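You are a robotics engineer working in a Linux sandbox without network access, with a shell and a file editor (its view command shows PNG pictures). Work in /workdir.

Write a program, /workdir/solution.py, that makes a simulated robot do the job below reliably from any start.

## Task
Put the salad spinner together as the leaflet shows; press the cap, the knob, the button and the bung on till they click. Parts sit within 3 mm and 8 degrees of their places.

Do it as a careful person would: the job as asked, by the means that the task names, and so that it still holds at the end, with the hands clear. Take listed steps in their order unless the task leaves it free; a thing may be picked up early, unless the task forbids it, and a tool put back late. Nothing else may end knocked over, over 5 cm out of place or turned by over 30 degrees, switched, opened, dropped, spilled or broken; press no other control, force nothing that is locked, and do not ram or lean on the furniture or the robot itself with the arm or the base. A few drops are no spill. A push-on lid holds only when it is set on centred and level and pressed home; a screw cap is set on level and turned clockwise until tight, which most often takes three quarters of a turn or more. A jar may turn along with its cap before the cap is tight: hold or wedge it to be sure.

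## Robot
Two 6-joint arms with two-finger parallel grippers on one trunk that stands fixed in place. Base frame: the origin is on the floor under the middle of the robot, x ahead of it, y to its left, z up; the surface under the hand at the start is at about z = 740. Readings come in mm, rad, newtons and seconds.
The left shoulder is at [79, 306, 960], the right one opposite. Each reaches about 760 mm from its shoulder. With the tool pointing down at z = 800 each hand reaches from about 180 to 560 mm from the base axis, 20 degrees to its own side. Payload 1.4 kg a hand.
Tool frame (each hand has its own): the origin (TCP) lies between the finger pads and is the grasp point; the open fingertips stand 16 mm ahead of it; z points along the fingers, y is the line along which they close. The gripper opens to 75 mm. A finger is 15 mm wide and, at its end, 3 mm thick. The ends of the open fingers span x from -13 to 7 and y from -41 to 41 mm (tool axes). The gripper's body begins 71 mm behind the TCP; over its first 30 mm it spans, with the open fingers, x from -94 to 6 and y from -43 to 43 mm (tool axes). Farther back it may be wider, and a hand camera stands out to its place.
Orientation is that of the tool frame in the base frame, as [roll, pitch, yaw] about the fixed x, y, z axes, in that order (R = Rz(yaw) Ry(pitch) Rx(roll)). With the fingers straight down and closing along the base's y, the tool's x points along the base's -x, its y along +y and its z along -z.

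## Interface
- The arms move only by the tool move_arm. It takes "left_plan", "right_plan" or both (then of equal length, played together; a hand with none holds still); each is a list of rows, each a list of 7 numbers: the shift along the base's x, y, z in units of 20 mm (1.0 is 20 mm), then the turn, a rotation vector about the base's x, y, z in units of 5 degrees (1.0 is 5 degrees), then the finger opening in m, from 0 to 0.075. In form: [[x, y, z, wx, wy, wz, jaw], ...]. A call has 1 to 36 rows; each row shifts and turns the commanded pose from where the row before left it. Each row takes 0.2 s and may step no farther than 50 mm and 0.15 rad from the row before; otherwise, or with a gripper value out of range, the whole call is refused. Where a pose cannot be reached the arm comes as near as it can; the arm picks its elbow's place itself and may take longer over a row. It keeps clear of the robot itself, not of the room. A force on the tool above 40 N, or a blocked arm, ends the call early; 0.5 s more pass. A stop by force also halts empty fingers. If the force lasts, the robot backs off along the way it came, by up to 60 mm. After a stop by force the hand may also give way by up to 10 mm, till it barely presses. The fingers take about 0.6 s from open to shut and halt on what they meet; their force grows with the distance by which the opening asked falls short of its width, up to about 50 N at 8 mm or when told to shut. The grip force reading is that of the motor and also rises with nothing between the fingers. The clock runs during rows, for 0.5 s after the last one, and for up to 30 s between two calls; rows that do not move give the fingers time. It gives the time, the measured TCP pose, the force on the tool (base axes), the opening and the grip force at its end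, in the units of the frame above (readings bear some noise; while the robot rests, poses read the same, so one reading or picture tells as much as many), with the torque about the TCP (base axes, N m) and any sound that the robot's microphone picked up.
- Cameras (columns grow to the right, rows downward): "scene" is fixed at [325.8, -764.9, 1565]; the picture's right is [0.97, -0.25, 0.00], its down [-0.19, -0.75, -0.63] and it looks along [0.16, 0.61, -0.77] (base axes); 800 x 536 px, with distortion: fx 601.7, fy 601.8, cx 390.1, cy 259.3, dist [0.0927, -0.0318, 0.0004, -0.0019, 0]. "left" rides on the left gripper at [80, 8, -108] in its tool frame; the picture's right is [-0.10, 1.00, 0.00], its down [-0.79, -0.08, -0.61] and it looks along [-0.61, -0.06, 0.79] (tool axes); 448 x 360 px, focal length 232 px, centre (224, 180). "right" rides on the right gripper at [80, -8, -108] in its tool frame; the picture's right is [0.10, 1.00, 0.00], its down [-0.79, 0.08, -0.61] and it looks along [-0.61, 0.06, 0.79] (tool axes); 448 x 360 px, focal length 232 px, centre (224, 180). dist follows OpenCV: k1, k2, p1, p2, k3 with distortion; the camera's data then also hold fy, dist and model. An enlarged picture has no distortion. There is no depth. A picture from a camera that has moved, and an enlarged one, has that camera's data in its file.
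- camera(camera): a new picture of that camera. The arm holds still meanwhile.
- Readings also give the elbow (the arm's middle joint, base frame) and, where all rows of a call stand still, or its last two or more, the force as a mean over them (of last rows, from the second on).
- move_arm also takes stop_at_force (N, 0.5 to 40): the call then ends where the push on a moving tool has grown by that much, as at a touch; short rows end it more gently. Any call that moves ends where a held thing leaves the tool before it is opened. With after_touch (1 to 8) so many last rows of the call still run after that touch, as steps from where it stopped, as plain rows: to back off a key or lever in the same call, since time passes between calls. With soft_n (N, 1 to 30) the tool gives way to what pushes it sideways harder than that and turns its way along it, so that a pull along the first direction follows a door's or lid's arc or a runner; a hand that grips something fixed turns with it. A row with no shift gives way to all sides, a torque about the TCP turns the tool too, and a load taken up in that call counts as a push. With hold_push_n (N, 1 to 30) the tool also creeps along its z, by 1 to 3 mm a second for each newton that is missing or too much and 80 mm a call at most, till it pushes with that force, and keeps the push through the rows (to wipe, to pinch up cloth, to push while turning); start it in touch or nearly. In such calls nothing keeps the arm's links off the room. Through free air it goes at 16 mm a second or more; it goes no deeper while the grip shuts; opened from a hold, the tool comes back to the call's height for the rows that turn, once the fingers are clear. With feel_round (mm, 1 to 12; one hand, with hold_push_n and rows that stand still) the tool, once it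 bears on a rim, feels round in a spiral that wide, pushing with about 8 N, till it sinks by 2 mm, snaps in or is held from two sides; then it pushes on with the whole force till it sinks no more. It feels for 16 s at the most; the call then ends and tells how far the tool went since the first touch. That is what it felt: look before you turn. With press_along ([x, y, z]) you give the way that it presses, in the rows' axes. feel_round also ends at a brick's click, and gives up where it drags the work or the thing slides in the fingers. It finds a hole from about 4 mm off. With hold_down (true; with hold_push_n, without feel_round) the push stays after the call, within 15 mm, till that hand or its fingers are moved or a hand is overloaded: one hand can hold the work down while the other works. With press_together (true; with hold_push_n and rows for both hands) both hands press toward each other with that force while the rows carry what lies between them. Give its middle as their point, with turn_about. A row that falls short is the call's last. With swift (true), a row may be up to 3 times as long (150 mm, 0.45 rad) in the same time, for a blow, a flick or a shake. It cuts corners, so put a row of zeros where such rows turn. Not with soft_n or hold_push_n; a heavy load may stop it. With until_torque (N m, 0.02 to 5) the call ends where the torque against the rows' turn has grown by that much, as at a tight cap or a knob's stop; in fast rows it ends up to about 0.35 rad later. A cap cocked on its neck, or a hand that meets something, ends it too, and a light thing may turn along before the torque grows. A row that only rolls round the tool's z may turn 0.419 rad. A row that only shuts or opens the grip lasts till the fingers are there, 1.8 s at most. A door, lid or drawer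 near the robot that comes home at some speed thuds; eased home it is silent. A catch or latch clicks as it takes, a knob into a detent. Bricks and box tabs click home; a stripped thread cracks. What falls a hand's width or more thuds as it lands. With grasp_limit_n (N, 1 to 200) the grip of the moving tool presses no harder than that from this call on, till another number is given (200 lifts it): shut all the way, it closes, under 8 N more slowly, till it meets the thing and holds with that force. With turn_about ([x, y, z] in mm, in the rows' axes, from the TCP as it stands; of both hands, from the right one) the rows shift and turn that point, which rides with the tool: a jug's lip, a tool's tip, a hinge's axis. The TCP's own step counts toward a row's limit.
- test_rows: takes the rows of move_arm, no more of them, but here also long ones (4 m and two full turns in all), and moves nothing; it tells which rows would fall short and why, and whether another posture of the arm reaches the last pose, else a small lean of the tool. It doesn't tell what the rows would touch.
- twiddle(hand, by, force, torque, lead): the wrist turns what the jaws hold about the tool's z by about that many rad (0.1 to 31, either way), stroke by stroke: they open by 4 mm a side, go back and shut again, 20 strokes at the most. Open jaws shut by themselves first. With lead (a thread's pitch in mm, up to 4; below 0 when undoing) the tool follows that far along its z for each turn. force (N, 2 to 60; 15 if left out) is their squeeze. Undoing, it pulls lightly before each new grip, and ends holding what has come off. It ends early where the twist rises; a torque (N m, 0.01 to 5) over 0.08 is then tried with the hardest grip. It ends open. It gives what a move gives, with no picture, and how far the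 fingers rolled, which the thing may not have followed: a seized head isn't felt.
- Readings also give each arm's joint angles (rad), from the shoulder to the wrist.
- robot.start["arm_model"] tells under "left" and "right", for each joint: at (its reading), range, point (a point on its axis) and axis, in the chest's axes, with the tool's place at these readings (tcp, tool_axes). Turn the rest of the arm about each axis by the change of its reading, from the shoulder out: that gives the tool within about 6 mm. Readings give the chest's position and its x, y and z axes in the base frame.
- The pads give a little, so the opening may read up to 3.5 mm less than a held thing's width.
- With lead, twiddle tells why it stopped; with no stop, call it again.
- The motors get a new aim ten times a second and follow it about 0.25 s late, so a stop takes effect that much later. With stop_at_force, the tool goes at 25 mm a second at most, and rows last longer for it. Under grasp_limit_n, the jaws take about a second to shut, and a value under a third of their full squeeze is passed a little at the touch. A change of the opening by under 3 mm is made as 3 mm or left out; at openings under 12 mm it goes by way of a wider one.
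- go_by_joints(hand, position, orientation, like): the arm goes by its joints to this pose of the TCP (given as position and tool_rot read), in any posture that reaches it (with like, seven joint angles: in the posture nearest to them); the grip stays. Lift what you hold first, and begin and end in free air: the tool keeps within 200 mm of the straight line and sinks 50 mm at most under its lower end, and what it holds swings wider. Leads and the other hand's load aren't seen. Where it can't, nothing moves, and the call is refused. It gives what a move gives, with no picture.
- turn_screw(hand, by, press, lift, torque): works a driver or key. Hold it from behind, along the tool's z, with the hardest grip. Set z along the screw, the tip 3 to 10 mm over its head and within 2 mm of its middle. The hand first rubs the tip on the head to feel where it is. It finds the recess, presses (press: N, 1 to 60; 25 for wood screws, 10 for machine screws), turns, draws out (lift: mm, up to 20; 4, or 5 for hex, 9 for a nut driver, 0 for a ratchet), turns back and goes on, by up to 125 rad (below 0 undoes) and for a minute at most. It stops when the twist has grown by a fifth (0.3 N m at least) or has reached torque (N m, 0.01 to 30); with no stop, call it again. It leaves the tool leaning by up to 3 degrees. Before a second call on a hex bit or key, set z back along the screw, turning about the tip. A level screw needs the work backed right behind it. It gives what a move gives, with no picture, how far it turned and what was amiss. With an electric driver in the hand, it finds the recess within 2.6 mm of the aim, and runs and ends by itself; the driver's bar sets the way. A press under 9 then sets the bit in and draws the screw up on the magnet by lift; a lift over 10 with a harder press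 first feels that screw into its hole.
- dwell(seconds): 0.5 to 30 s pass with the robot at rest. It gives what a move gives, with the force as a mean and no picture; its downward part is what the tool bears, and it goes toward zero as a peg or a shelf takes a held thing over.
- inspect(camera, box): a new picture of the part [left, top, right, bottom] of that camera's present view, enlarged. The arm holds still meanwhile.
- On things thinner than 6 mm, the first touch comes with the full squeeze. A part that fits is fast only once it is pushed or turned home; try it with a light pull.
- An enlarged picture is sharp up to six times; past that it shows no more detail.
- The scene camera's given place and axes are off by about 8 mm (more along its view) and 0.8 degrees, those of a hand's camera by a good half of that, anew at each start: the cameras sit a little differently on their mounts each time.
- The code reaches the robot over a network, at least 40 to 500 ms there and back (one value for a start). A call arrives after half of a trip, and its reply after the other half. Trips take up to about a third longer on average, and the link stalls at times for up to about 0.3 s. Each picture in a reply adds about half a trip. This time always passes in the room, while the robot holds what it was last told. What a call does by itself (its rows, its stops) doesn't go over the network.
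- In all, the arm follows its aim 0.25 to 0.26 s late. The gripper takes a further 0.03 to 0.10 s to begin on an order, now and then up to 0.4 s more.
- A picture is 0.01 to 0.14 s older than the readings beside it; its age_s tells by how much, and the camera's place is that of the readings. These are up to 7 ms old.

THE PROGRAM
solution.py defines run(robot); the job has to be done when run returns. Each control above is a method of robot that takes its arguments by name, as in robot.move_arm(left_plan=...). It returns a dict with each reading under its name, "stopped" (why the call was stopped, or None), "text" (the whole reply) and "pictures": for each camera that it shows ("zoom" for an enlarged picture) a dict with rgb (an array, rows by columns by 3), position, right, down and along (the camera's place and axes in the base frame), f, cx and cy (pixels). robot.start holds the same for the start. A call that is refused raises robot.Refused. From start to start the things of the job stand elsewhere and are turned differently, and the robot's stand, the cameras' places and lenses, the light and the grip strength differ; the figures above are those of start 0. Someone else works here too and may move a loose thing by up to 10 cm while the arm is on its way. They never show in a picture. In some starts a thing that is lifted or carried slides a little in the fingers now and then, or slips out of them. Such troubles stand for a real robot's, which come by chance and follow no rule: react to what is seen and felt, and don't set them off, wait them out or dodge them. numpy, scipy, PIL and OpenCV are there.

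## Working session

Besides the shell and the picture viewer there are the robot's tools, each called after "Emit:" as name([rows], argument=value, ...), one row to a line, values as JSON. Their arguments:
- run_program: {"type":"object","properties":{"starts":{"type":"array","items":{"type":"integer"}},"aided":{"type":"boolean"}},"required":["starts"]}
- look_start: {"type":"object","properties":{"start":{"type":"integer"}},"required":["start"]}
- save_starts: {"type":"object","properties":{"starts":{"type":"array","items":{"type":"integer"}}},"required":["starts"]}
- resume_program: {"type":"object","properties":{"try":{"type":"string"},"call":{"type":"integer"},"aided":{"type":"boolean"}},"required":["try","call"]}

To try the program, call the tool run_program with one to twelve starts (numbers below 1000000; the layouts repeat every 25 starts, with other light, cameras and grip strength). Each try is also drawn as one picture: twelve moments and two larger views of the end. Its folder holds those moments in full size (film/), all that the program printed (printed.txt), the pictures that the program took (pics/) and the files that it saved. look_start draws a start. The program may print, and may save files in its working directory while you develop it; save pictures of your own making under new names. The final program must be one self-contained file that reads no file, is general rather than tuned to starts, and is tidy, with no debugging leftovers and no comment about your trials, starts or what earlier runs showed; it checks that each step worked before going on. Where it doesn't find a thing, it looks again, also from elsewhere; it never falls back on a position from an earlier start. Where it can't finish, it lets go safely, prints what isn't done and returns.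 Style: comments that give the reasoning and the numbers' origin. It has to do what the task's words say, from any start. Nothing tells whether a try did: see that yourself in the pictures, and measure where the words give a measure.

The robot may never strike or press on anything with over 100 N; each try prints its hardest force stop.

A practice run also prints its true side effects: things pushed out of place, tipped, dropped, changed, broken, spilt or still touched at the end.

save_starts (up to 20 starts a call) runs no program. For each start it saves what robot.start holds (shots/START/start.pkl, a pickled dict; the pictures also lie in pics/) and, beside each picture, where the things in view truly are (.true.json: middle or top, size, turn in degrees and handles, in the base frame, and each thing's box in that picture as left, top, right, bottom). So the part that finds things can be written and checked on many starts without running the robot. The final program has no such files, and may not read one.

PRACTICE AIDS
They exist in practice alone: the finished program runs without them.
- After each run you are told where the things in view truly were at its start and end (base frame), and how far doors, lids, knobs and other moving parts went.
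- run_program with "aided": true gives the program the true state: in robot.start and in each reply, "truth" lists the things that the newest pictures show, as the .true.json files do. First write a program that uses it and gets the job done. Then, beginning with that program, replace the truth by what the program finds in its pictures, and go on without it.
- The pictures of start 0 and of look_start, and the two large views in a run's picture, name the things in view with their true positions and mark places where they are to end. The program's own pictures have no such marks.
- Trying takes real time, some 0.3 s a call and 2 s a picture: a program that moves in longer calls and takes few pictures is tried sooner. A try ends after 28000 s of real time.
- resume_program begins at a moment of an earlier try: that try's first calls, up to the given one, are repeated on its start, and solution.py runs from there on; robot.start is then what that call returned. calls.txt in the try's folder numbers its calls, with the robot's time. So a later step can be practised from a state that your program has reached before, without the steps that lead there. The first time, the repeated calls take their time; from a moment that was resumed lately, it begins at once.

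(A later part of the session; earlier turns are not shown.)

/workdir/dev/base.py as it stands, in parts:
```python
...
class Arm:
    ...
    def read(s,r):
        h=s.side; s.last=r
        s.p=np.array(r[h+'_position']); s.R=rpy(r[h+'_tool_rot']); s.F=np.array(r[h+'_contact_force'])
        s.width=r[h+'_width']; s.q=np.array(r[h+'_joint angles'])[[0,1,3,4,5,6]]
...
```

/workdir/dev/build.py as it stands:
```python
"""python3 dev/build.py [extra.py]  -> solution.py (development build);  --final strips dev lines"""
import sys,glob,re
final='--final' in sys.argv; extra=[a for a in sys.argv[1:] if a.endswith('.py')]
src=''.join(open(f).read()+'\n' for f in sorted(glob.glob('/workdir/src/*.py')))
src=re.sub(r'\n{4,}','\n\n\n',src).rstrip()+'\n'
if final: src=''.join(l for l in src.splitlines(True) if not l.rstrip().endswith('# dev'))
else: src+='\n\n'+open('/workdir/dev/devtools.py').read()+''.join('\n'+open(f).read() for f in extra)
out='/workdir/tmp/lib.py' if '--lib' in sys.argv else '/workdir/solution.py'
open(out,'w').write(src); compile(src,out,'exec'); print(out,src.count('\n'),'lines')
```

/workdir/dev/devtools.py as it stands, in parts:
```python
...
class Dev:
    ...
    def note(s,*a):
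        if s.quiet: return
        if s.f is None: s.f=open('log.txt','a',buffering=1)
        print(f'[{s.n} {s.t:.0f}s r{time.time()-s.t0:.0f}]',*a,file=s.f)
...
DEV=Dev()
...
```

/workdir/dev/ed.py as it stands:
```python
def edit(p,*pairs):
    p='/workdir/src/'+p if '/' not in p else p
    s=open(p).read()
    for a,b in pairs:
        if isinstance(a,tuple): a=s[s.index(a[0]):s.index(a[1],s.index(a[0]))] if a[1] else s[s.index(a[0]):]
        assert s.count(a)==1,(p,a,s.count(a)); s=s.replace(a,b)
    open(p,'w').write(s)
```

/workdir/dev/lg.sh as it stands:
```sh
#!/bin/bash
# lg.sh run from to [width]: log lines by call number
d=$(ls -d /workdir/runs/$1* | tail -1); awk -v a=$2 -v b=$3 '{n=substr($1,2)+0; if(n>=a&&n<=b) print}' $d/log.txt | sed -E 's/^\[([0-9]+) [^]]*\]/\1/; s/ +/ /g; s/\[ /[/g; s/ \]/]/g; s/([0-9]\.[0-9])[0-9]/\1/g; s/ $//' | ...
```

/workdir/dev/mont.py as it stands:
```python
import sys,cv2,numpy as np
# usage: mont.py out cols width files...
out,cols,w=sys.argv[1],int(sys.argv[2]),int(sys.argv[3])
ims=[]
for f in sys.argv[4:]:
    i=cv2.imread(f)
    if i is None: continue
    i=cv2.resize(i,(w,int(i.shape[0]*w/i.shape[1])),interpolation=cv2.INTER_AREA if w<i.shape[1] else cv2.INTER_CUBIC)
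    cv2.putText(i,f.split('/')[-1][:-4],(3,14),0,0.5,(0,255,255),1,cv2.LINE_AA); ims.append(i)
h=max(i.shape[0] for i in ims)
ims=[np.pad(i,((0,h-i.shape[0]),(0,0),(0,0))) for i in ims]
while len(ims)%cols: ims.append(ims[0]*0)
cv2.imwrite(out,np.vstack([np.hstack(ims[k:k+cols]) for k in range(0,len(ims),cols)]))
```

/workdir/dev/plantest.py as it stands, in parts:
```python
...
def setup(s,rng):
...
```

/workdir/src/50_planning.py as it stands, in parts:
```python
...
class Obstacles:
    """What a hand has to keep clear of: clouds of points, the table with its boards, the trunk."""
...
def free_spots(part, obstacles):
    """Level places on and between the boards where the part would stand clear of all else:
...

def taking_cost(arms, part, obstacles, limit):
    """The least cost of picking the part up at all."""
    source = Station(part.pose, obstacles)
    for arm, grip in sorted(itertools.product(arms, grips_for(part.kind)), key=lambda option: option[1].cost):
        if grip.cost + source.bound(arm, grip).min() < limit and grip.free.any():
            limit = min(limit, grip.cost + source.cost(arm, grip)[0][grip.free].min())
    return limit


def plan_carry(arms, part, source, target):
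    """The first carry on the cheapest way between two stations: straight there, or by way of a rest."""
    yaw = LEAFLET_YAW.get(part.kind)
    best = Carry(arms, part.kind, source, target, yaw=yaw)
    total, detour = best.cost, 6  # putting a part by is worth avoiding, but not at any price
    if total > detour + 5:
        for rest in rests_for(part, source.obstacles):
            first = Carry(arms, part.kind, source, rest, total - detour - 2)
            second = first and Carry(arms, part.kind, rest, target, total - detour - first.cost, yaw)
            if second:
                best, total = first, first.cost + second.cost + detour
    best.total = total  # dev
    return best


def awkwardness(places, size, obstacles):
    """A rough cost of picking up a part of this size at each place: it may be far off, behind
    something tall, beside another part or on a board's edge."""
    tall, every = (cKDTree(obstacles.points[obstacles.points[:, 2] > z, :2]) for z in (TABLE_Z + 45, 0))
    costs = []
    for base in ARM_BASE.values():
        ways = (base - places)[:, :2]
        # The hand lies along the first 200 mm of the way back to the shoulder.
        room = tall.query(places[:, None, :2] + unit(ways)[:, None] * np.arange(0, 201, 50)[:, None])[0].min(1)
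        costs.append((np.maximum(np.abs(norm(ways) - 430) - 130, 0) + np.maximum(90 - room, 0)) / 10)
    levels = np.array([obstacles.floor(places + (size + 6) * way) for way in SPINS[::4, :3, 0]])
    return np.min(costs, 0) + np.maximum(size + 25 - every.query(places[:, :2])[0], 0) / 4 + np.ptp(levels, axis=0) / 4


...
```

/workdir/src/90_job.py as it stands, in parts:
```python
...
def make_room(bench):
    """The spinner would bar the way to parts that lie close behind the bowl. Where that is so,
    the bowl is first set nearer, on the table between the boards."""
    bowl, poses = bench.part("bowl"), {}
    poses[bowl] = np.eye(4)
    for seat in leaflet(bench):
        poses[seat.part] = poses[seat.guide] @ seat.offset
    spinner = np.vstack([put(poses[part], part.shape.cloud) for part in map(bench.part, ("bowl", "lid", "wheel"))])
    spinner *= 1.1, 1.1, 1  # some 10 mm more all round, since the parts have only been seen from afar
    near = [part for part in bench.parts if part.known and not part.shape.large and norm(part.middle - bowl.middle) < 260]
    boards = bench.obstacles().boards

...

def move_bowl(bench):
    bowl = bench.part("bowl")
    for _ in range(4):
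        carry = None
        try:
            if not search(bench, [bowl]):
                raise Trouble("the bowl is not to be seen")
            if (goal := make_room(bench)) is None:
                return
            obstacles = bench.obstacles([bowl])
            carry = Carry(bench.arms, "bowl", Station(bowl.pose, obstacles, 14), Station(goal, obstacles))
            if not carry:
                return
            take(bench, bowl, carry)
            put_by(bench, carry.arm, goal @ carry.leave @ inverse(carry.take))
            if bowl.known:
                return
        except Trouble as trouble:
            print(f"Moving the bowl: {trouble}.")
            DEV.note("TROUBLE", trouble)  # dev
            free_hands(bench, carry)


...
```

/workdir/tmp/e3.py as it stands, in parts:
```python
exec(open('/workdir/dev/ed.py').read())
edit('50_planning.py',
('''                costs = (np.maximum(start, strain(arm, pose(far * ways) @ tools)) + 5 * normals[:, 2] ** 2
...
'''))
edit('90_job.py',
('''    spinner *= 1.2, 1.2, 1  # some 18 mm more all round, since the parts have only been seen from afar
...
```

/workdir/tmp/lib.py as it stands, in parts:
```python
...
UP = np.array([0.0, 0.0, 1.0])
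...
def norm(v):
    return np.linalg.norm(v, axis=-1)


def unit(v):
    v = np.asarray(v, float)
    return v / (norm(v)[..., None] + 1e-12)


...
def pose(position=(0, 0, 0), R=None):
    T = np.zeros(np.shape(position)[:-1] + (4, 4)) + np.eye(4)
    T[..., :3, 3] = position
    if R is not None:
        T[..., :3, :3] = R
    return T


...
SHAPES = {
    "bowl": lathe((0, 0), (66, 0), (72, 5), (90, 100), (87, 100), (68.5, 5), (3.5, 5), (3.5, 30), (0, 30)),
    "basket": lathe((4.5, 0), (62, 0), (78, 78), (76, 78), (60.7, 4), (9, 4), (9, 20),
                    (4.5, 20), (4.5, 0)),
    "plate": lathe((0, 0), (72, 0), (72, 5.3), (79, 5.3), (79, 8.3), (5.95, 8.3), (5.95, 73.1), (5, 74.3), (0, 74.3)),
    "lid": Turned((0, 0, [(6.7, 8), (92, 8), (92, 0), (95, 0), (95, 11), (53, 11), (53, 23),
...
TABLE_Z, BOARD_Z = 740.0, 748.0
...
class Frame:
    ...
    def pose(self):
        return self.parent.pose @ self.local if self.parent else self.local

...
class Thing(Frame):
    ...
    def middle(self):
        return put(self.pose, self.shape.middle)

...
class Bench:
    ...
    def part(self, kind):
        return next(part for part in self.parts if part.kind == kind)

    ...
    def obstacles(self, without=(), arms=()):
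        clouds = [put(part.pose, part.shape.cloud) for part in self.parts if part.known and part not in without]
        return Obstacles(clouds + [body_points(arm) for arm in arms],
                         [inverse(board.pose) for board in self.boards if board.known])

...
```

```bash
cd /workdir; cat > tmp/e4.py <<'E'
exec(open('/workdir/dev/ed.py').read())
s=open('/workdir/src/50_planning.py').read()
a=s.index('def taking_cost('); tc=s[a:s.index('def plan_carry(')]
open('/workdir/dev/devtools.py','a').write('\n'+tc)
edit('50_planning.py',(tc,''))
edit('90_job.py',
(('    bowl, poses = bench.part("bowl"), {}','def move_bowl'),'''    bowl, boards = bench.part("bowl"), bench.obstacles().boards
    spinner = np.r_[bowl.shape.cloud, SHAPES["lid"].cloud + UP * bowl.shape.height]
    small = np.array([part.middle for part in bench.parts if part.known and not part.shape.large]).reshape(-1, 3)

    def hindrance(at):
        return awkwardness(small, 25, Obstacles([spinner + at], boards)).sum()

    spots = free_spots(bowl, bench.obstacles([bowl]))
    # Nearer than 370 mm, the hands would lack room between the spinner and the trunk.
    spots = spots[(spots[:, 2] == TABLE_Z) & (spots[:, 0] > 370) & (spots[:, 3] > 14), :3]
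    here = bowl.pose[:3, 3]
    best = min(spots, key=lambda at: hindrance(at) + norm(at - here) / 100, default=here)
    DEV.note("hindrance", here, hindrance(here), best, hindrance(best))  # dev
    return pose(best) if hindrance(best) < hindrance(here) - 4 else None  # a small gain is not worth the move


'''))
E
python3 tmp/e4.py; python3 dev/build.py --lib >/dev/null; cat > dev/roomtest.py <<'E'
import sys
exec(open('/workdir/dev/plantest.py').read().split('move=int')[0])
notes=[]; DEV.note=lambda *a: notes.append(a)
for s in map(int,sys.argv[1:]):
    b=setup(s,np.random.default_rng(s)); t0=time.time(); notes.clear()
    g=make_room(b); f=lambda k: '({:.0f},{:.0f})'.format(*b.part(k).middle[:2]); n=notes[0]; t1=time.time()
    bowl=b.part('bowl'); at=(g if g is not None else bowl.pose)[:3,3]
    sp=np.r_[bowl.shape.cloud, SHAPES["lid"].cloud + UP * 92.5,SHAPES["wheel"].cloud + UP * 103.5]+at
    ob=Obstacles([sp],b.obstacles().boards)
    print(s,f'{t1-t0:.0f}s bowl',f('bowl'),'knob',f('knob'),'plunger',f('plunger'),f'{n[2]:.0f}>{n[4]:.0f}',None if g is None else g[:2,3].round(),*[f'{p.kind}{c:.0f}' for p in b.parts if p.known and not p.shape.large and (c:=taking_cost(b.arms,p,ob,25))>3.5],flush=True)
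E
(python3 dev/roomtest.py $(seq 0 12) > tmp/c1.txt &  python3 dev/roomtest.py $(seq 13 24) > tmp/c2.txt; wait); cat tmp/c1.txt tmp/c2.txt
```

```text
0 0s bowl (508,-60) knob (656,55) plunger (667,-26) 45>40 [416. -38.] knob4
1 0s bowl (508,40) knob (638,160) plunger (623,69) 45>35 [416.  62.] knob4
2 0s bowl (408,-10) knob (530,51) plunger (484,135) 40>37 None
3 0s bowl (543,30) knob (579,174) plunger (682,92) 45>43 None
4 0s bowl (489,-68) knob (529,27) plunger (480,79) 69>47 [382. -35.]
5 0s bowl (508,40) knob (641,70) plunger (582,196) 35>28 [416.  47.]
6 0s bowl (458,-10) knob (632,69) plunger (543,107) 31>31 None knob25
7 0s bowl (520,39) knob (653,80) plunger (572,156) 53>40 [416.  62.]
8 0s bowl (458,-10) knob (583,66) plunger (633,71) 44>32 [380. -18.]
9 0s bowl (528,45) knob (654,179) plunger (592,190) 36>33 None
10 0s bowl (508,-60) knob (604,77) plunger (555,57) 52>34 [416. -38.] sun6
11 0s bowl (508,-110) knob (666,-55) plunger (645,-80) 60>51 [490. -73.] knob25
12 0s bowl (528,-111) knob (607,55) plunger (514,21) 39>33 [410. -88.]
13 0s bowl (508,20) knob (649,122) plunger (649,65) 47>39 [416.  17.]
14 0s bowl (529,50) knob (669,190) plunger (602,175) 32>32 None knob25
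15 0s bowl (508,140) knob (608,284) plunger (661,199) 29>29 None
16 0s bowl (508,40) knob (657,120) plunger (672,202) 50>43 [416.  77.]
17 0s bowl (508,140) knob (689,209) plunger (577,260) 50>50 None knob25
18 0s bowl (469,-62) knob (591,88) plunger (527,89) 29>26 None
19 0s bowl (458,-10) knob (617,86) plunger (596,12) 36>26 [380.  -3.]
20 0s bowl (510,42) knob (632,118) plunger (630,84) 51>38 [409.  31.]
21 0s bowl (510,33) knob (592,177) plunger (638,80) 46>39 [416.  47.]
22 0s bowl (408,-10) knob (465,110) plunger (560,55) 41>37 None
23 0s bowl (522,240) knob (555,391) plunger (655,361) 48>46 None
24 0s bowl (508,-60) knob (664,-22) plunger (661,36) 54>46 [416. -68.] knob25
```

```bash
cd /workdir; cat > tmp/e5.py <<'E'
exec(open('/workdir/dev/ed.py').read())
edit('50_planning.py',
('''        # The hand lies along the first 200 mm of the way back to the shoulder.
        room = tall.query(places[:, None, :2] + unit(ways)[:, None] * np.arange(0, 201, 50)[:, None])[0].min(1)
        costs.append((np.maximum(np.abs(norm(ways) - 430) - 130, 0) + np.maximum(90 - room, 0)) / 10)
''','''        # To reach beyond 500 mm the hand has to lean, and lies along 200 mm of the way back to the shoulder.
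        room = tall.query(places[:, None, :2] + unit(ways)[:, None] * np.arange(0, 201, 50)[:, None])[0].min(1)
        barred = np.maximum(110 - room, 0) * np.interp(norm(ways), (480, 600), (0.1, 1))
        costs.append((np.maximum(np.abs(norm(ways) - 430) - 130, 0) + barred) / 10)
'''))
edit('90_job.py',('hindrance(here) - 4 else','hindrance(here) - 3 else'))
E
python3 tmp/e5.py; python3 dev/build.py --lib >/dev/null; (python3 dev/roomtest.py $(seq 0 12) > tmp/c1.txt &  python3 dev/roomtest.py $(seq 13 24) > tmp/c2.txt; wait); cat tmp/c1.txt tmp/c2.txt
```

```text
0 0s bowl (508,-60) knob (656,55) plunger (667,-26) 52>44 [416. -53.] knob4
1 0s bowl (508,40) knob (638,160) plunger (623,69) 46>36 [416.  62.] knob4
2 0s bowl (408,-10) knob (530,51) plunger (484,135) 36>34 None
3 0s bowl (543,30) knob (579,174) plunger (682,92) 44>39 [430.  47.]
4 0s bowl (489,-68) knob (529,27) plunger (480,79) 56>41 [396. -50.]
5 0s bowl (508,40) knob (641,70) plunger (582,196) 35>28 [416.  32.]
6 0s bowl (458,-10) knob (632,69) plunger (543,107) 29>28 None knob25
7 0s bowl (520,39) knob (653,80) plunger (572,156) 52>37 [416.  47.]
8 0s bowl (458,-10) knob (583,66) plunger (633,71) 43>33 [380. -18.]
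9 0s bowl (528,45) knob (654,179) plunger (592,190) 36>33 [430.  62.]
10 0s bowl (508,-60) knob (604,77) plunger (555,57) 49>34 [416. -53.] sun6
11 0s bowl (508,-110) knob (666,-55) plunger (645,-80) 62>53 [476. -73.] knob25
12 0s bowl (528,-111) knob (607,55) plunger (514,21) 38>32 [ 470. -118.]
13 0s bowl (508,20) knob (649,122) plunger (649,65) 50>41 [416.  17.]
14 0s bowl (529,50) knob (669,190) plunger (602,175) 34>31 [416.  62.]
15 0s bowl (508,140) knob (608,284) plunger (661,199) 31>31 None
16 0s bowl (508,40) knob (657,120) plunger (672,202) 51>42 [416.  47.]
17 0s bowl (508,140) knob (689,209) plunger (577,260) 47>47 None knob25
18 0s bowl (469,-62) knob (591,88) plunger (527,89) 28>25 None
19 0s bowl (458,-10) knob (617,86) plunger (596,12) 37>27 [380. -33.]
20 0s bowl (510,42) knob (632,118) plunger (630,84) 55>39 [409.  31.]
21 0s bowl (510,33) knob (592,177) plunger (638,80) 49>39 [416.  47.]
22 0s bowl (408,-10) knob (465,110) plunger (560,55) 29>28 None
23 0s bowl (522,240) knob (555,391) plunger (655,361) 47>43 [476. 217.] sun4
24 0s bowl (508,-60) knob (664,-22) plunger (661,36) 57>46 [416. -98.] knob25
```

```bash
cd /workdir; sed -i 's/hindrance(here) - 3 else/hindrance(here) - 2 else/' src/90_job.py; python3 dev/build.py
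```

```text
/workdir/solution.py 2523 lines
```

Emit:
run_program(starts=[100,101,104,106,111,114,117,124], aided=true)

```text
start 100: the program ran to its end; ended at 1095 s after 887 calls; force stops 0; side effects: none; picture: runs/028_start100/film.png
truly, at the start (base frame, mm): spinner bowl middle [508.0, -60.0, 790.0], turned -90.0 degrees; spinner basket middle [654.0, 301.0, 787.0], turned -57.0 degrees; drive plate middle [430.0, 156.0, 785.0], turned -90.0 degrees; spinner lid middle [570.0, -383.0, 761.0], turned -90.0 degrees; small gear middle [629.0, -192.0, 757.0], turned -168.0 degrees; planet gear middle [625.0, -234.0, 757.0], turned 8.0 degrees; planet gear middle [341.0, -239.0, 757.0], turned 1.0 degrees; planet gear middle [402.0, -217.0, 757.0], turned 171.0 degrees; crank wheel middle [391.0, -454.0, 768.0], turned -98.0 degrees; spacer collar middle [448.0, -305.0, 752.0], turned 109.0 degrees; brake plunger middle [667.0, -26.0, 751.0], turned -83.0 degrees; centre cap middle [378.0, -298.0, 755.0], turned -90.0 degrees; crank knob middle [656.0, 55.0, 754.0], turned -27.0 degrees; brake button middle [370.0, 343.0, 759.0], turned -66.0 degrees; bung middle [414.0, 280.0, 759.0], turned -179.0 degrees; gear board middle [508.0, -338.0, 744.0], turned -90.0 degrees
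truly, at the end (base frame, mm): spinner lid middle [408.0, -59.0, 846.0], turned -85.0 degrees; crank wheel middle [408.0, -59.0, 864.0], turned -139.0 degrees; spacer collar middle [408.0, -59.0, 885.0], turned 152.0 degrees; centre cap middle [409.0, -59.0, 898.0], turned -71.0 degrees; crank knob middle [383.0, -81.0, 894.0], turned -163.0 degrees; brake button middle [402.0, 13.0, 861.0], turned -142.0 degrees; bung middle [414.0, -132.0, 857.0], turned 142.0 degrees; checked napkin middle [437.0, -621.0, 765.0], its own corners [[418.0, -681.0, 741.0], [520.0, -610.0, 742.0], [496.0, -681.0, 787.0], [344.0, -635.0, 741.0]], 17% lying open
The salad spinner is put together.

start 101: the program ran to its end; ended at 1177 s after 988 calls; force stops 0; side effects: none; picture: runs/028_start101/film.png
truly, at the start (base frame, mm): spinner bowl middle [508.0, 40.0, 790.0], turned -90.0 degrees; spinner basket middle [586.0, 380.0, 787.0], turned -90.0 degrees; drive plate middle [430.0, 256.0, 785.0], turned -90.0 degrees; spinner lid middle [570.0, -283.0, 761.0], turned -90.0 degrees; small gear middle [617.0, -115.0, 757.0], turned 20.0 degrees; planet gear middle [573.0, -128.0, 757.0], turned -90.0 degrees; planet gear middle [498.0, -118.0, 757.0], turned -8.0 degrees; planet gear middle [428.0, -91.0, 757.0], turned 43.0 degrees; crank wheel middle [386.0, -325.0, 768.0], turned 119.0 degrees; spacer collar middle [433.0, -208.0, 752.0], turned -90.0 degrees; brake plunger middle [623.0, 69.0, 751.0], turned 112.0 degrees; centre cap middle [373.0, -142.0, 755.0], turned -52.0 degrees; crank knob middle [638.0, 160.0, 754.0], turned -140.0 degrees; brake button middle [453.0, 428.0, 759.0], turned -90.0 degrees; bung middle [367.0, 460.0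, 759.0], turned -176.0 degrees; gear board middle [508.0, -238.0, 744.0], turned -90.0 degrees
truly, at the end (base frame, mm): spinner bowl middle [412.0, 64.0, 790.0], turned -92.0 degrees; spinner lid middle [414.0, 64.0, 846.0], turned -88.0 degrees; crank wheel middle [414.0, 64.0, 864.0], turned -150.0 degrees; centre cap middle [414.0, 64.0, 898.0], turned -32.0 degrees; crank knob middle [385.0, 47.0, 894.0], turned -120.0 degrees; brake button middle [411.0, 136.0, 861.0], turned -178.0 degrees; bung middle [416.0, -9.0, 858.0], turned 104.0 degrees; checked napkin middle [437.0, -521.0, 765.0], its own corners [[418.0, -581.0, 741.0], [520.0, -509.0, 742.0], [496.0, -581.0, 787.0], [345.0, -535.0, 741.0]], 17% lying open
Fitting the wheel: the wheel slipped out of the fingers.
The salad spinner is put together.

start 104: the program ran to its end; ended at 950 s after 801 calls; force stops 0; side effects: none; picture: runs/028_start104/film.png
truly, at the start (base frame, mm): spinner bowl middle [489.0, -69.0, 790.0], turned 95.0 degrees; spinner basket middle [486.0, 280.0, 787.0], turned -90.0 degrees; drive plate middle [330.0, 156.0, 785.0], turned -90.0 degrees; spinner lid middle [465.0, -360.0, 761.0], turned -90.0 degrees; small gear middle [524.0, -194.0, 757.0], turned -1.0 degrees; planet gear middle [559.0, -233.0, 757.0], turned 90.0 degrees; planet gear middle [274.0, -212.0, 757.0], turned 160.0 degrees; planet gear middle [405.0, -204.0, 757.0], turned 39.0 degrees; crank wheel middle [267.0, -412.0, 768.0], turned -78.0 degrees; spacer collar middle [325.0, -312.0, 752.0], turned -120.0 degrees; brake plunger middle [480.0, 79.0, 759.0], turned -92.0 degrees; centre cap middle [284.0, -295.0, 755.0], turned -90.0 degrees; crank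 knob middle [529.0, 27.0, 751.0], turned 92.0 degrees; brake button middle [352.0, 355.0, 759.0], turned -28.0 degrees; bung middle [255.0, 317.0, 759.0], turned 145.0 degrees; gear board middle [414.0, -335.0, 744.0], turned -90.0 degrees
truly, at the end (base frame, mm): spinner bowl middle [405.0, -52.0, 790.0], turned 99.0 degrees; spinner lid middle [405.0, -52.0, 846.0], turned -88.0 degrees; crank wheel middle [405.0, -51.0, 864.0], turned -134.0 degrees; spacer collar middle [405.0, -51.0, 885.0], turned -36.0 degrees; brake plunger middle [403.0, 22.0, 856.0], turned -31.0 degrees; centre cap middle [405.0, -51.0, 898.0], turned -48.0 degrees; crank knob middle [381.0, -75.0, 894.0], turned 134.0 degrees; brake button middle [402.0, 21.0, 861.0], turned -106.0 degrees; bung middle [407.0, -125.0, 858.0], turned 68.0 degrees; checked napkin middle [337.0, -621.0, 765.0], its own corners [[318.0, -681.0, 741.0], [420.0, -610.0, 742.0], [396.0, -681.0, 787.0], [244.0, -635.0, 741.0]], 17% lying open
Fitting the knob: the knob lies otherwise than it seemed, and needs another grip.
The salad spinner is put together.

start 106: the program ran to its end; ended at 1224 s after 1077 calls; force stops 1, the hardest at 41 N; side effects: none; picture: runs/028_start106/film.png
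truly, at the start (base frame, mm): spinner bowl middle [458.0, -10.0, 790.0], turned -90.0 degrees; spinner basket middle [536.0, 330.0, 787.0], turned -90.0 degrees; drive plate middle [380.0, 206.0, 785.0], turned -90.0 degrees; spinner lid middle [520.0, -333.0, 761.0], turned -90.0 degrees; small gear middle [570.0, -186.0, 757.0], turned -138.0 degrees; planet gear middle [523.0, -178.0, 757.0], turned -90.0 degrees; planet gear middle [366.0, -141.0, 757.0], turned -73.0 degrees; planet gear middle [284.0, -264.0, 755.0], turned -167.0 degrees; crank wheel middle [350.0, -363.0, 768.0], turned -90.0 degrees; spacer collar middle [378.0, -229.0, 752.0], turned 126.0 degrees; brake plunger middle [543.0, 107.0, 751.0], turned 161.0 degrees; centre cap middle [325.0, -200.0, 755.0], turned 147.0 degrees; crank knob middle [632.0, 69.0, 751.0], turned -28.0 degrees; brake button middle [390.0, 375.0, 759.0], turned 119.0 degrees; bung middle [336.0, 340.0, 759.0], turned 132.0 degrees; gear board middle [458.0, -288.0, 744.0], turned -90.0 degrees
truly, at the end (base frame, mm): spinner bowl middle [457.0, -12.0, 790.0], turned -89.0 degrees; spinner lid middle [458.0, -18.0, 851.0], turned -89.0 degrees; crank wheel middle [458.0, -17.0, 869.0], turned -139.0 degrees; spacer collar middle [458.0, -18.0, 890.0], turned -159.0 degrees; centre cap middle [458.0, -17.0, 903.0], turned -180.0 degrees; crank knob middle [432.0, -41.0, 897.0], turned -10.0 degrees; brake button middle [458.0, 55.0, 870.0], turned 39.0 degrees; bung middle [459.0, -91.0, 858.0], turned 89.0 degrees; checked napkin middle [387.0, -571.0, 765.0], its own corners [[368.0, -631.0, 741.0], [470.0, -560.0, 742.0], [446.0, -631.0, 787.0], [294.0, -585.0, 741.0]], 17% lying open
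Fitting the basket: the basket slipped out of the fingers.
Fitting the plate: the plate has not come to rest in its place.
Fitting the collar: the collar is not where it was.
Fitting the knob: the knob slipped out of the fingers.
Fitting the knob: the left arm was stopped: stopped in row 7 (left hand): the force on the tool passed its limit at 41 N (the readings are from after the stop); the commanded pose is now the measured one.
Fitting the bung: the bung slipped out of the fingers.
The salad spinner is put together.

start 111: the program ran to its end; ended at 1359 s after 970 calls; force stops 0; side effects: none; picture: runs/028_start111/film.png
truly, at the start (base frame, mm): spinner bowl middle [508.0, -110.0, 790.0], turned -90.0 degrees; spinner basket middle [586.0, 230.0, 787.0], turned -90.0 degrees; drive plate middle [430.0, 106.0, 785.0], turned -90.0 degrees; spinner lid middle [570.0, -433.0, 761.0], turned -90.0 degrees; small gear middle [671.0, -274.0, 757.0], turned -105.0 degrees; planet gear middle [595.0, -292.0, 757.0], turned 25.0 degrees; planet gear middle [449.0, -228.0, 754.0], turned -10.0 degrees; planet gear middle [379.0, -252.0, 757.0], turned -54.0 degrees; crank wheel middle [384.0, -444.0, 768.0], turned 43.0 degrees; spacer collar middle [434.0, -294.0, 752.0], turned 140.0 degrees; brake plunger middle [645.0, -80.0, 751.0], turned 120.0 degrees; centre cap middle [378.0, -348.0, 755.0], turned -90.0 degrees; crank knob middle [666.0, -55.0, 751.0], turned 145.0 degrees; brake button middle [421.0, 291.0, 759.0], turned -48.0 degrees; bung middle [356.0, 249.0, 759.0], turned -139.0 degrees; gear board middle [508.0, -388.0, 744.0], turned -90.0 degrees
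truly, at the end (base frame, mm): spinner bowl middle [411.0, -61.0, 790.0], turned -84.0 degrees; spinner lid middle [409.0, -62.0, 846.0], turned -104.0 degrees; crank wheel middle [409.0, -61.0, 864.0], turned -149.0 degrees; spacer collar middle [409.0, -61.0, 885.0], turned 166.0 degrees; centre cap middle [410.0, -61.0, 898.0], turned -52.0 degrees; crank knob middle [380.0, -79.0, 894.0], turned 155.0 degrees; brake button middle [427.0, 9.0, 861.0], turned -133.0 degrees; bung middle [392.0, -132.0, 858.0], turned -164.0 degrees; checked napkin middle [437.0, -671.0, 765.0], its own corners [[418.0, -731.0, 741.0], [521.0, -659.0, 742.0], [496.0, -731.0, 787.0], [345.0, -685.0, 741.0]], 17% lying open
Fitting the planet: the planet lies otherwise than it seemed, and needs another grip.
Fitting the planet: the fingers did not get the planet.
Fitting the planet: the planet is not where it was.
The salad spinner is put together.

start 114: the program ran to its end; ended at 938 s after 811 calls; force stops 0; side effects: none; picture: runs/028_start114/film.png
truly, at the start (base frame, mm): spinner bowl middle [529.0, 50.0, 790.0], turned 94.0 degrees; spinner basket middle [604.0, 408.0, 787.0], turned 93.0 degrees; drive plate middle [384.0, 262.0, 785.0], turned 73.0 degrees; spinner lid middle [570.0, -283.0, 761.0], turned -90.0 degrees; small gear middle [620.0, -109.0, 757.0], turned -90.0 degrees; planet gear middle [590.0, -155.0, 757.0], turned -15.0 degrees; planet gear middle [424.0, -80.0, 755.0], turned -165.0 degrees; planet gear middle [348.0, -121.0, 757.0], turned -180.0 degrees; crank wheel middle [387.0, -370.0, 768.0], turned -87.0 degrees; spacer collar middle [386.0, -199.0, 752.0], turned -82.0 degrees; brake plunger middle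 [602.0, 175.0, 759.0], turned 74.0 degrees; centre cap middle [524.0, -157.0, 755.0], turned 13.0 degrees; crank knob middle [669.0, 190.0, 758.0], turned -63.0 degrees; brake button middle [355.0, 482.0, 756.0], turned 153.0 degrees; bung middle [449.0, 461.0, 759.0], turned -70.0 degrees; gear board middle [508.0, -238.0, 744.0], turned -90.0 degrees
truly, at the end (base frame, mm): spinner lid middle [386.0, 64.0, 846.0], turned -88.0 degrees; crank wheel middle [386.0, 65.0, 864.0], turned -143.0 degrees; spacer collar middle [386.0, 64.0, 885.0], turned -53.0 degrees; centre cap middle [386.0, 64.0, 898.0], turned 46.0 degrees; crank knob middle [359.0, 44.0, 894.0], turned -146.0 degrees; brake button middle [383.0, 137.0, 861.0], turned 34.0 degrees; bung middle [388.0, -9.0, 858.0], turned -138.0 degrees; checked napkin middle [437.0, -521.0, 765.0], its own corners [[418.0, -581.0, 741.0], [520.0, -509.0, 742.0], [496.0, -581.0, 787.0], [345.0, -535.0, 741.0]], 17% lying open
Fitting the knob: the knob lies otherwise than it seemed, and needs another grip.
The salad spinner is put together.

start 117: the program ran to its end; ended at 1288 s after 1106 calls; force stops 0; side effects: none; picture: runs/028_start117/film.png
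truly, at the start (base frame, mm): spinner bowl middle [508.0, 140.0, 790.0], turned -90.0 degrees; spinner basket middle [576.0, 493.0, 787.0], turned -88.0 degrees; drive plate middle [425.0, 364.0, 785.0], turned -88.0 degrees; spinner lid middle [570.0, -183.0, 761.0], turned -90.0 degrees; small gear middle [630.0, -39.0, 757.0], turned 83.0 degrees; planet gear middle [598.0, 17.0, 756.0], turned -59.0 degrees; planet gear middle [461.0, 19.0, 755.0], turned -35.0 degrees; planet gear middle [329.0, -122.0, 754.0], turned 110.0 degrees; crank wheel middle [403.0, -249.0, 768.0], turned -162.0 degrees; spacer collar middle [428.0, -69.0, 752.0], turned -157.0 degrees; brake plunger middle [577.0, 260.0, 751.0], turned 119.0 degrees; centre cap middle [378.0, -98.0, 755.0], turned -90.0 degrees; crank knob middle [689.0, 209.0, 751.0], turned -15.0 degrees; brake button middle [441.0, 536.0, 759.0], turned -88.0 degrees; bung middle [376.0, 491.0, 759.0], turned -118.0 degrees; checked napkin middle [437.0, -421.0, 765.0], its own corners [[418.0, -481.0, 741.0], [520.0, -409.0, 742.0], [496.0, -481.0, 787.0], [345.0, -435.0, 741.0]], 17% lying open
truly, at the end (base frame, mm): spinner lid middle [394.0, 148.0, 846.0], turned -90.0 degrees; crank wheel middle [394.0, 149.0, 864.0], turned -141.0 degrees; spacer collar middle [394.0, 149.0, 885.0], turned -127.0 degrees; centre cap middle [394.0, 148.0, 898.0], turned -63.0 degrees; crank knob middle [367.0, 128.0, 894.0], turned -134.0 degrees; brake button middle [394.0, 221.0, 861.0], turned 173.0 degrees; bung middle [393.0, 75.0, 858.0], turned 174.0 degrees; checked napkin middle [437.0, -421.0, 765.0], its own corners [[418.0, -481.0, 741.0], [520.0, -409.0, 742.0], [496.0, -481.0, 787.0], [345.0, -435.0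, 741.0]], 17% lying open
Fitting the planet: the fingers did not get the planet.
Fitting the planet: the fingers did not get the planet.
Fitting the planet: the fingers did not get the planet.
Fitting the planet: the planet is not where it was.
Fitting the knob: the knob does not go onto its place.
The salad spinner is put together.

start 124: the program ran to its end; ended at 1501 s after 1275 calls; force stops 0; side effects: none; picture: runs/028_start124/film.png
truly, at the start (base frame, mm): spinner bowl middle [508.0, -60.0, 790.0], turned -90.0 degrees; spinner basket middle [586.0, 280.0, 787.0], turned -90.0 degrees; drive plate middle [379.0, 161.0, 785.0], turned -101.0 degrees; spinner lid middle [570.0, -383.0, 761.0], turned -90.0 degrees; small gear middle [726.0, -345.0, 749.0], turned 67.0 degrees; planet gear middle [574.0, -250.0, 757.0], turned 27.0 degrees; planet gear middle [508.0, -228.0, 757.0], turned -90.0 degrees; planet gear middle [330.0, -301.0, 754.0], turned -128.0 degrees; crank wheel middle [349.0, -439.0, 768.0], turned -82.0 degrees; spacer collar middle [371.0, -246.0, 752.0], turned -40.0 degrees; brake plunger middle [661.0, 36.0, 751.0], turned 108.0 degrees; centre cap middle [378.0, -298.0, 755.0], turned -90.0 degrees; crank knob middle [664.0, -22.0, 751.0], turned -160.0 degrees; brake button middle [358.0, 340.0, 759.0], turned 26.0 degrees; bung middle [382.0, 290.0, 759.0], turned -10.0 degrees; gear board middle [508.0, -338.0, 744.0], turned -90.0 degrees
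truly, at the end (base frame, mm): spinner lid middle [413.0, -102.0, 846.0], turned -89.0 degrees; crank wheel middle [413.0, -102.0, 864.0], turned -141.0 degrees; spacer collar middle [413.0, -102.0, 885.0], turned -72.0 degrees; brake plunger middle [413.0, -29.0, 855.0], turned 80.0 degrees; centre cap middle [414.0, -102.0, 898.0], turned -49.0 degrees; crank knob middle [386.0, -123.0, 894.0], turned 82.0 degrees; brake button middle [412.0, -29.0, 861.0], turned 20.0 degrees; bung middle [414.0, -175.0, 857.0], turned -50.0 degrees; checked napkin middle [437.0, -621.0, 765.0], its own corners [[418.0, -681.0, 741.0], [520.0, -610.0, 742.0], [496.0, -681.0, 787.0], [344.0, -635.0, 741.0]], 17% lying open
Fitting the lid: the lid has not come to rest in its place.
Fitting the knob: the knob lies otherwise than it seemed, and needs another grip.
Fitting the knob: the knob is not between the fingers.
Fitting the button: the button slipped out of the fingers.
Fitting the button: the button does not go onto its place.
Fitting the button: the button does not go onto its place.
Fitting the button: the button does not go onto its place.
Fitting the button: the button does not go onto its place.
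Fitting the button: the button does not go onto its place.
The salad spinner is put together.
```

```bash
cd /workdir; dev/lg.sh 028_start106 0 9999 250 | grep -E "=====|TROUBLE|hindr|WORK|ENTRY|CAUGHT|SHOVE|heard|stopped|^[0-9]+ truth" | cut -c1-170 | tail -62
```

```text
54 hindrance [455.5 -6.9 740.2] 28.32099229959197 [467.2 -30.8 740.] 27.34570672600575
54 ===== basket left from [533. 334. 787.] t0 lean 15>15 w 18 drop 0.0 cost 0.6/0.6
70 move l 22 [-73.0 -345.0 85.0] -> [534. 328.6 799.4] F [0.2 -0.3 -1.6] w 0.0 46.6 stopped in row 1 (left hand): the held thing left the tool
70 TROUBLE the basket slipped out of the fingers
72 ===== basket left from [536. 330. 787.] t0 lean 15>15 w 18 drop 0.0 cost 0.7/0.7
123 truth [([458.0, -9.0, 791.0], 0, [752.0, 830.0])] [([458.0, -10.0, 790.0], 0, [740.0, 840.0])]
123 ===== plate left from [378. 209. 785.] t0 lean 20>20 w 12 drop 0.0 cost 0.2/0.2
174 TROUBLE the plate has not come to rest in its place
174 ===== plate right from [457. -2. 864.] t1 lean 25>25 w 12 drop 0.0 cost 0.2/0.2
220 ENTRY FAILED
243 truth [([458.0, -10.0, 862.0], 0, [825.0, 899.0])] [([457.0, -10.0, 790.0], 0, [740.0, 840.0])]
243 ===== lid right from [517. -330. 761.] t0 lean 25>25 w 5 drop 0.0 cost 0.6/0.6
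313 truth [([457.0, -10.0, 846.0], 0, [833.0, 860.0])] [([457.0, -10.0, 790.0], 0, [740.0, 840.0])]
313 ===== sun right from [567. -183. 758.] t0 lean 25>25 w 18.8 drop 2.0 cost 0.9/0.9
364 truth [([458.0, -11.0, 853.0], 0, [844.0, 863.0])] [([457.0, -10.0, 790.0], 0, [740.0, 840.0])]
364 ===== planet right from [520. -175. 758.] t0 lean 15>15 w 14 drop 1.0 cost 2.4/2.4
404 truth [([482.0, -11.0, 853.0], 0, [844.0, 863.0]), ([366.0, -141.0, 757.0], 0, [748.0, 767.0]), ([283.0, -264.0, 755.0], 27, [739.0, 771.0])] [([457.0, -10.0, 790.0],
404 ===== planet left from [364. -138. 757.] t0 lean 30>30 w 14 drop 1.0 cost 0.9/0.9
444 truth [([482.0, -11.0, 853.0], 0, [844.0, 863.0]), ([445.0, 13.0, 853.0], 0, [844.0, 863.0]), ([283.0, -264.0, 755.0], 27, [739.0, 771.0])] [([457.0, -10.0, 790.0], 0
444 ===== planet left from [281. -261. 756.] t27 lean 39>55 w 14 drop 1.0 cost 4.0/4.0
493 truth [([481.0, -11.0, 853.0], 0, [844.0, 863.0]), ([444.0, 13.0, 853.0], 0, [844.0, 863.0]), ([442.0, -31.0, 853.0], 0, [844.0, 863.0])] [([457.0, -10.0, 790.0], 0, 
493 ===== wheel right from [347. -360. 769.] t0 lean 25>25 w 24 drop 1.0 cost 1.2/1.2
543 CAUGHT
550 CAUGHT
565 truth [([457.0, -10.0, 864.0], 0, [844.0, 885.0])] [([457.0, -10.0, 790.0], 0, [740.0, 840.0])]
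565 ===== collar right from [375. -226. 753.] t0 lean 20>20 w 22 drop 2.0 cost 1.6/1.6
572 TROUBLE the collar is not where it was
574 ===== collar right from [340. -303. 753.] t0 lean 20>20 w 22 drop 2.0 cost 1.8/1.8
618 truth [([457.0, -10.0, 885.0], 0, [881.0, 890.0])] [([457.0, -10.0, 790.0], 0, [740.0, 840.0])]
618 ===== cap left from [322. -197. 756.] t0 lean 25>25 w 24 drop 0.0 cost 1.0/1.0
664 move l 3 [2.8 -2.1 0.5] -> [451.1 -12.4 912.5] F [0.8 -2.6 9.1] w 22.6 59.5 heard: snap
670 truth [([457.0, -9.0, 898.0], 0, [890.0, 905.0])] [([457.0, -10.0, 790.0], 0, [740.0, 840.0])]
670 ===== knob left from [629. 72. 751.] t83 lean 38>45 w 22.8 drop 0.0 cost 2.8/2.8
686 move l 34 [-188.2 -114.2 178.0] -> [609.5 78.2 947.3] F [-0.3 -0.8 -1.] w 0.0 38.3 stopped in row 7 (left hand): the held thing left the tool heard: thud, thud
686 TROUBLE the knob slipped out of the fingers
696 SHOVE knob [514.8 89.1 750.7] left [-47.7 31.3 0.] [0.0 -0.6 -0.7] [-0.7 0.4 -0.4] -0.963576825879969
711 ===== knob REST [393.2 175.0 759.4] t90 left from [471. 108. 753.] t88 lean 36>10 w 49.0 drop 0.0 cost 3.6/11.2
720 move l 7 [4.5 6.7 -10.0] -> [464.5 100.2 772.2] F [-1.9 6.5 8.5] w 66.7 0.0 stopped in row 7 (left hand): the force on the tool passed its limit at 41 N (the readings
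720 TROUBLE the left arm was stopped: stopped in row 7 (left hand): the force on the tool passed its limit at 41 N (the readings are from after the stop); the commanded p
721 ===== knob REST [393.2 175.0 759.4] t90 left from [472. 108. 752.] t84 lean 45>20 w 49.0 drop 0.0 cost 7.3/14.9
742 ===== knob left from [413. 188. 759.] t86 lean 31>55 w 22.8 drop 0.0 cost 1.4/1.4
811 move l 2 [-0.5 -0.6 -2.3] -> [426.4 -46.6 920.3] F [-5.8 0.9 16.1] w 21.4 60.0 heard: snap stops so far: 1, the hardest at 41 N
820 truth [([432.0, -39.0, 897.0], 3, [872.0, 923.0])] [([457.0, -11.0, 790.0], 0, [740.0, 840.0])]
820 ===== plunger left from [540. 110. 752.] t0 lean 40>39 w 12 drop 5.0 cost 2.5/2.5
869 truth [([459.0, 56.0, 864.0], 3, [852.0, 876.0])] [([457.0, -11.0, 790.0], 0, [740.0, 840.0])]
869 ===== button left from [388. 379. 760.] t0 lean 20>17 w 30 drop 0.0 cost 0.5/0.5
921 ENTRY FAILED
950 move l 1 [0. 0. 0.] -> [456.4 52.7 885.2] F [0. 0.7 5.7] w 28.5 60.2 hold_push_n=5 feel_round=3 stopped in row 1 (left hand): it sank and bears again, or is held from
959 truth [([459.0, 55.0, 870.0], 3, [857.0, 883.0])] [([457.0, -11.0, 790.0], 0, [740.0, 840.0])]
959 ===== bung left from [334. 344. 760.] t0 lean 30>28 w 12.6 drop 0.0 cost 2.2/2.2
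975 move l 29 [117.9 -429.3 156.2] -> [343.8 338.7 969.1] F [0. 0.1 -1.2] w 0.0 46.2 stopped in row 8 (left hand): the held thing left the tool heard: thud stops so far: 
975 TROUBLE the bung slipped out of the fingers
980 ===== bung right from [386. 270. 759.] t0 lean 45>45 w 12.6 drop 0.0 cost 1.5/1.5
1031 ENTRY FAILED
1067 move r 3 [-2.8 0.1 -4.4] -> [455.5 -88.6 876.4] F [-9.4 -5.7 14.1] w 11.2 59.8 heard: snap stops so far: 1, the hardest at 41 N
1073 truth [([459.0, -91.0, 858.0], 3, [846.0, 871.0])] [([457.0, -12.0, 790.0], 0, [740.0, 840.0])]
```

```bash
cd /workdir; dev/lg.sh 028_start106 706 727 150 | grep -v "not visible"; python3 dev/mont.py tmp/m.png 3 520 runs/028_start106/v/07{15,16,17,18,19}[lr].jpg runs/028_start106/v/072[2-6]l.jpg 2>&1 | tail -1
```

```text
706 move l 8 [-16.1 11.9 -1.0] -> [503.9 96.9 767.1] F [4. -2.4 0.4] w 0.0 43.4
707 move l 2 [-3.2 1.0 -2.0] -> [502.4 99.3 767.8] F [-2.8 -0.5 2.1] w 0.0 43.0
708 move l 6 [0.4 0.2 38.2] -> [498.6 102. 798.2] F [-0.2 -0.8 -1.2] w 0.0 43.6
709 move l 2 [0. 0. 0.] -> [497.8 103.1 798.9] F [-0.6 -0.2 -1.2] w 59.8 0.1
711 clue left knob [466. 130. 772.5] -> knob 1.5 [447.0 105.5 751.9] tilt 88
711 fit left px2.4 knob m0.7 n134 s0.0 ok d [-0.0 0.0 0.0] [0.0 -0.1 0.2]
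711 ===== knob REST [393.2 175.0 759.4] t90 left from [471. 108. 753.] t88 lean 36>10 w 49.0 drop 0.0 cost 3.6/11.2
713 move l 13 [-24.0 7.4 -2.6] -> [473.9 110.5 800.9] F [-0.2 0.4 1.3] w 66.7 0.0
714 fit left px0.9 bowl m0.7 n89 s2.3 LOOSEALL(m0.6 s5) d [-2.5 0.7 1.4] [-0.7 0.2 -0.0]
714 fit left px0.9 lid m0.6 n78 s8.1 LOOSEALL(m0.3 s3) d [-0.3 -0.3 6.1] [0.9 -0.9 0.0]
716 fit left px4.1 knob m0.8 n182 s12.9 LOOSEALL(m0.4 s10) d [0.6 -3.8 -9.3] [0.6 -4.1 4.0]
716 fit scene px3.5 knob m0.8 n57 s0.1 ok d [0.2 -0.4 0.1] [0. 0.0 0.3]
716 fit left px4.0 knob m0.8 n172 s0.1 ok d [-0.0 -0.0 -0.1] [0.1 -0.0 -0.0]
716 fit scene px3.5 knob m0.8 n61 s0.0 ok d [-0.0 -0. 0.0] [0.0 -0.0 0.1]
717 move l 4 [-5.8 -2.1 -28.7] -> [463.4 106.7 774.] F [-1.9 8.4 9.9] w 67.0 0.6
718 fit left px5.0 knob m0.8 n216 s3.1 ok d [-0.0 -0.3 -1.1] [0.0 -0.1 -0.1]
719 move l 3 [6.3 1.9 -9.2] -> [464.6 102.5 771.4] F [-6.3 16.5 22.4] w 67.0 0.3
720 move l 7 [4.5 6.7 -10.0] -> [464.5 100.2 772.2] F [-1.9 6.5 8.5] w 66.7 0.0 stopped in row 7 (left hand): the force on the tool passed its limit a
720 TROUBLE the left arm was stopped: stopped in row 7 (left hand): the force on the tool passed its limit at 41 N (the readings are from after the st
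721 move l 6 [-1.5 1.8 33.3] -> [461.9 102. 797.8] F [0.7 -0.6 -1.9] w 66.7 0.0 stops so far: 1, the hardest at 41 N
721 ===== knob REST [393.2 175.0 759.4] t90 left from [472. 108. 752.] t84 lean 45>20 w 49.0 drop 0.0 cost 7.3/14.9
723 move l 3 [8.9 8.9 3.3] -> [468.5 113.7 799.5] F [2.7 -0.1 -1.2] w 66.7 0.1 stops so far: 1, the hardest at 41 N
724 fit left px0.9 bowl m0.6 n99 s3.2 ok d [0.4 -3.0 1.6] [-0.1 0.2 0.0]
724 fit left px0.9 lid m0.9 n70 s9.9 LOOSE(m0.6 s16) d [0.0 1.0 2.6] [2.0 1.1 0.2]
724 fit left px0.9 wheel m0.5 n14 s0.9 LOOSEALL(m0.3 s0) d [0.6 1.5 2.3] [0.0 -0.4 -0.4]
726 fit left px4.0 knob m0.8 n177 s0.3 ok d [0.1 0. -0.7] [0.1 -0.2 0.0]
727 move l 4 [-1.7 0.1 -27.8] -> [469. 112.8 776.1] F [0.7 1. 1.7] w 66.7 0.2 stops so far: 1, the hardest at 41 N
[ WARN:0@0.027] global loadsave.cpp:275 findDecoder imread_('runs/028_start106/v/0719[lr].jpg'): can't open/read file: check file path/integrity
```

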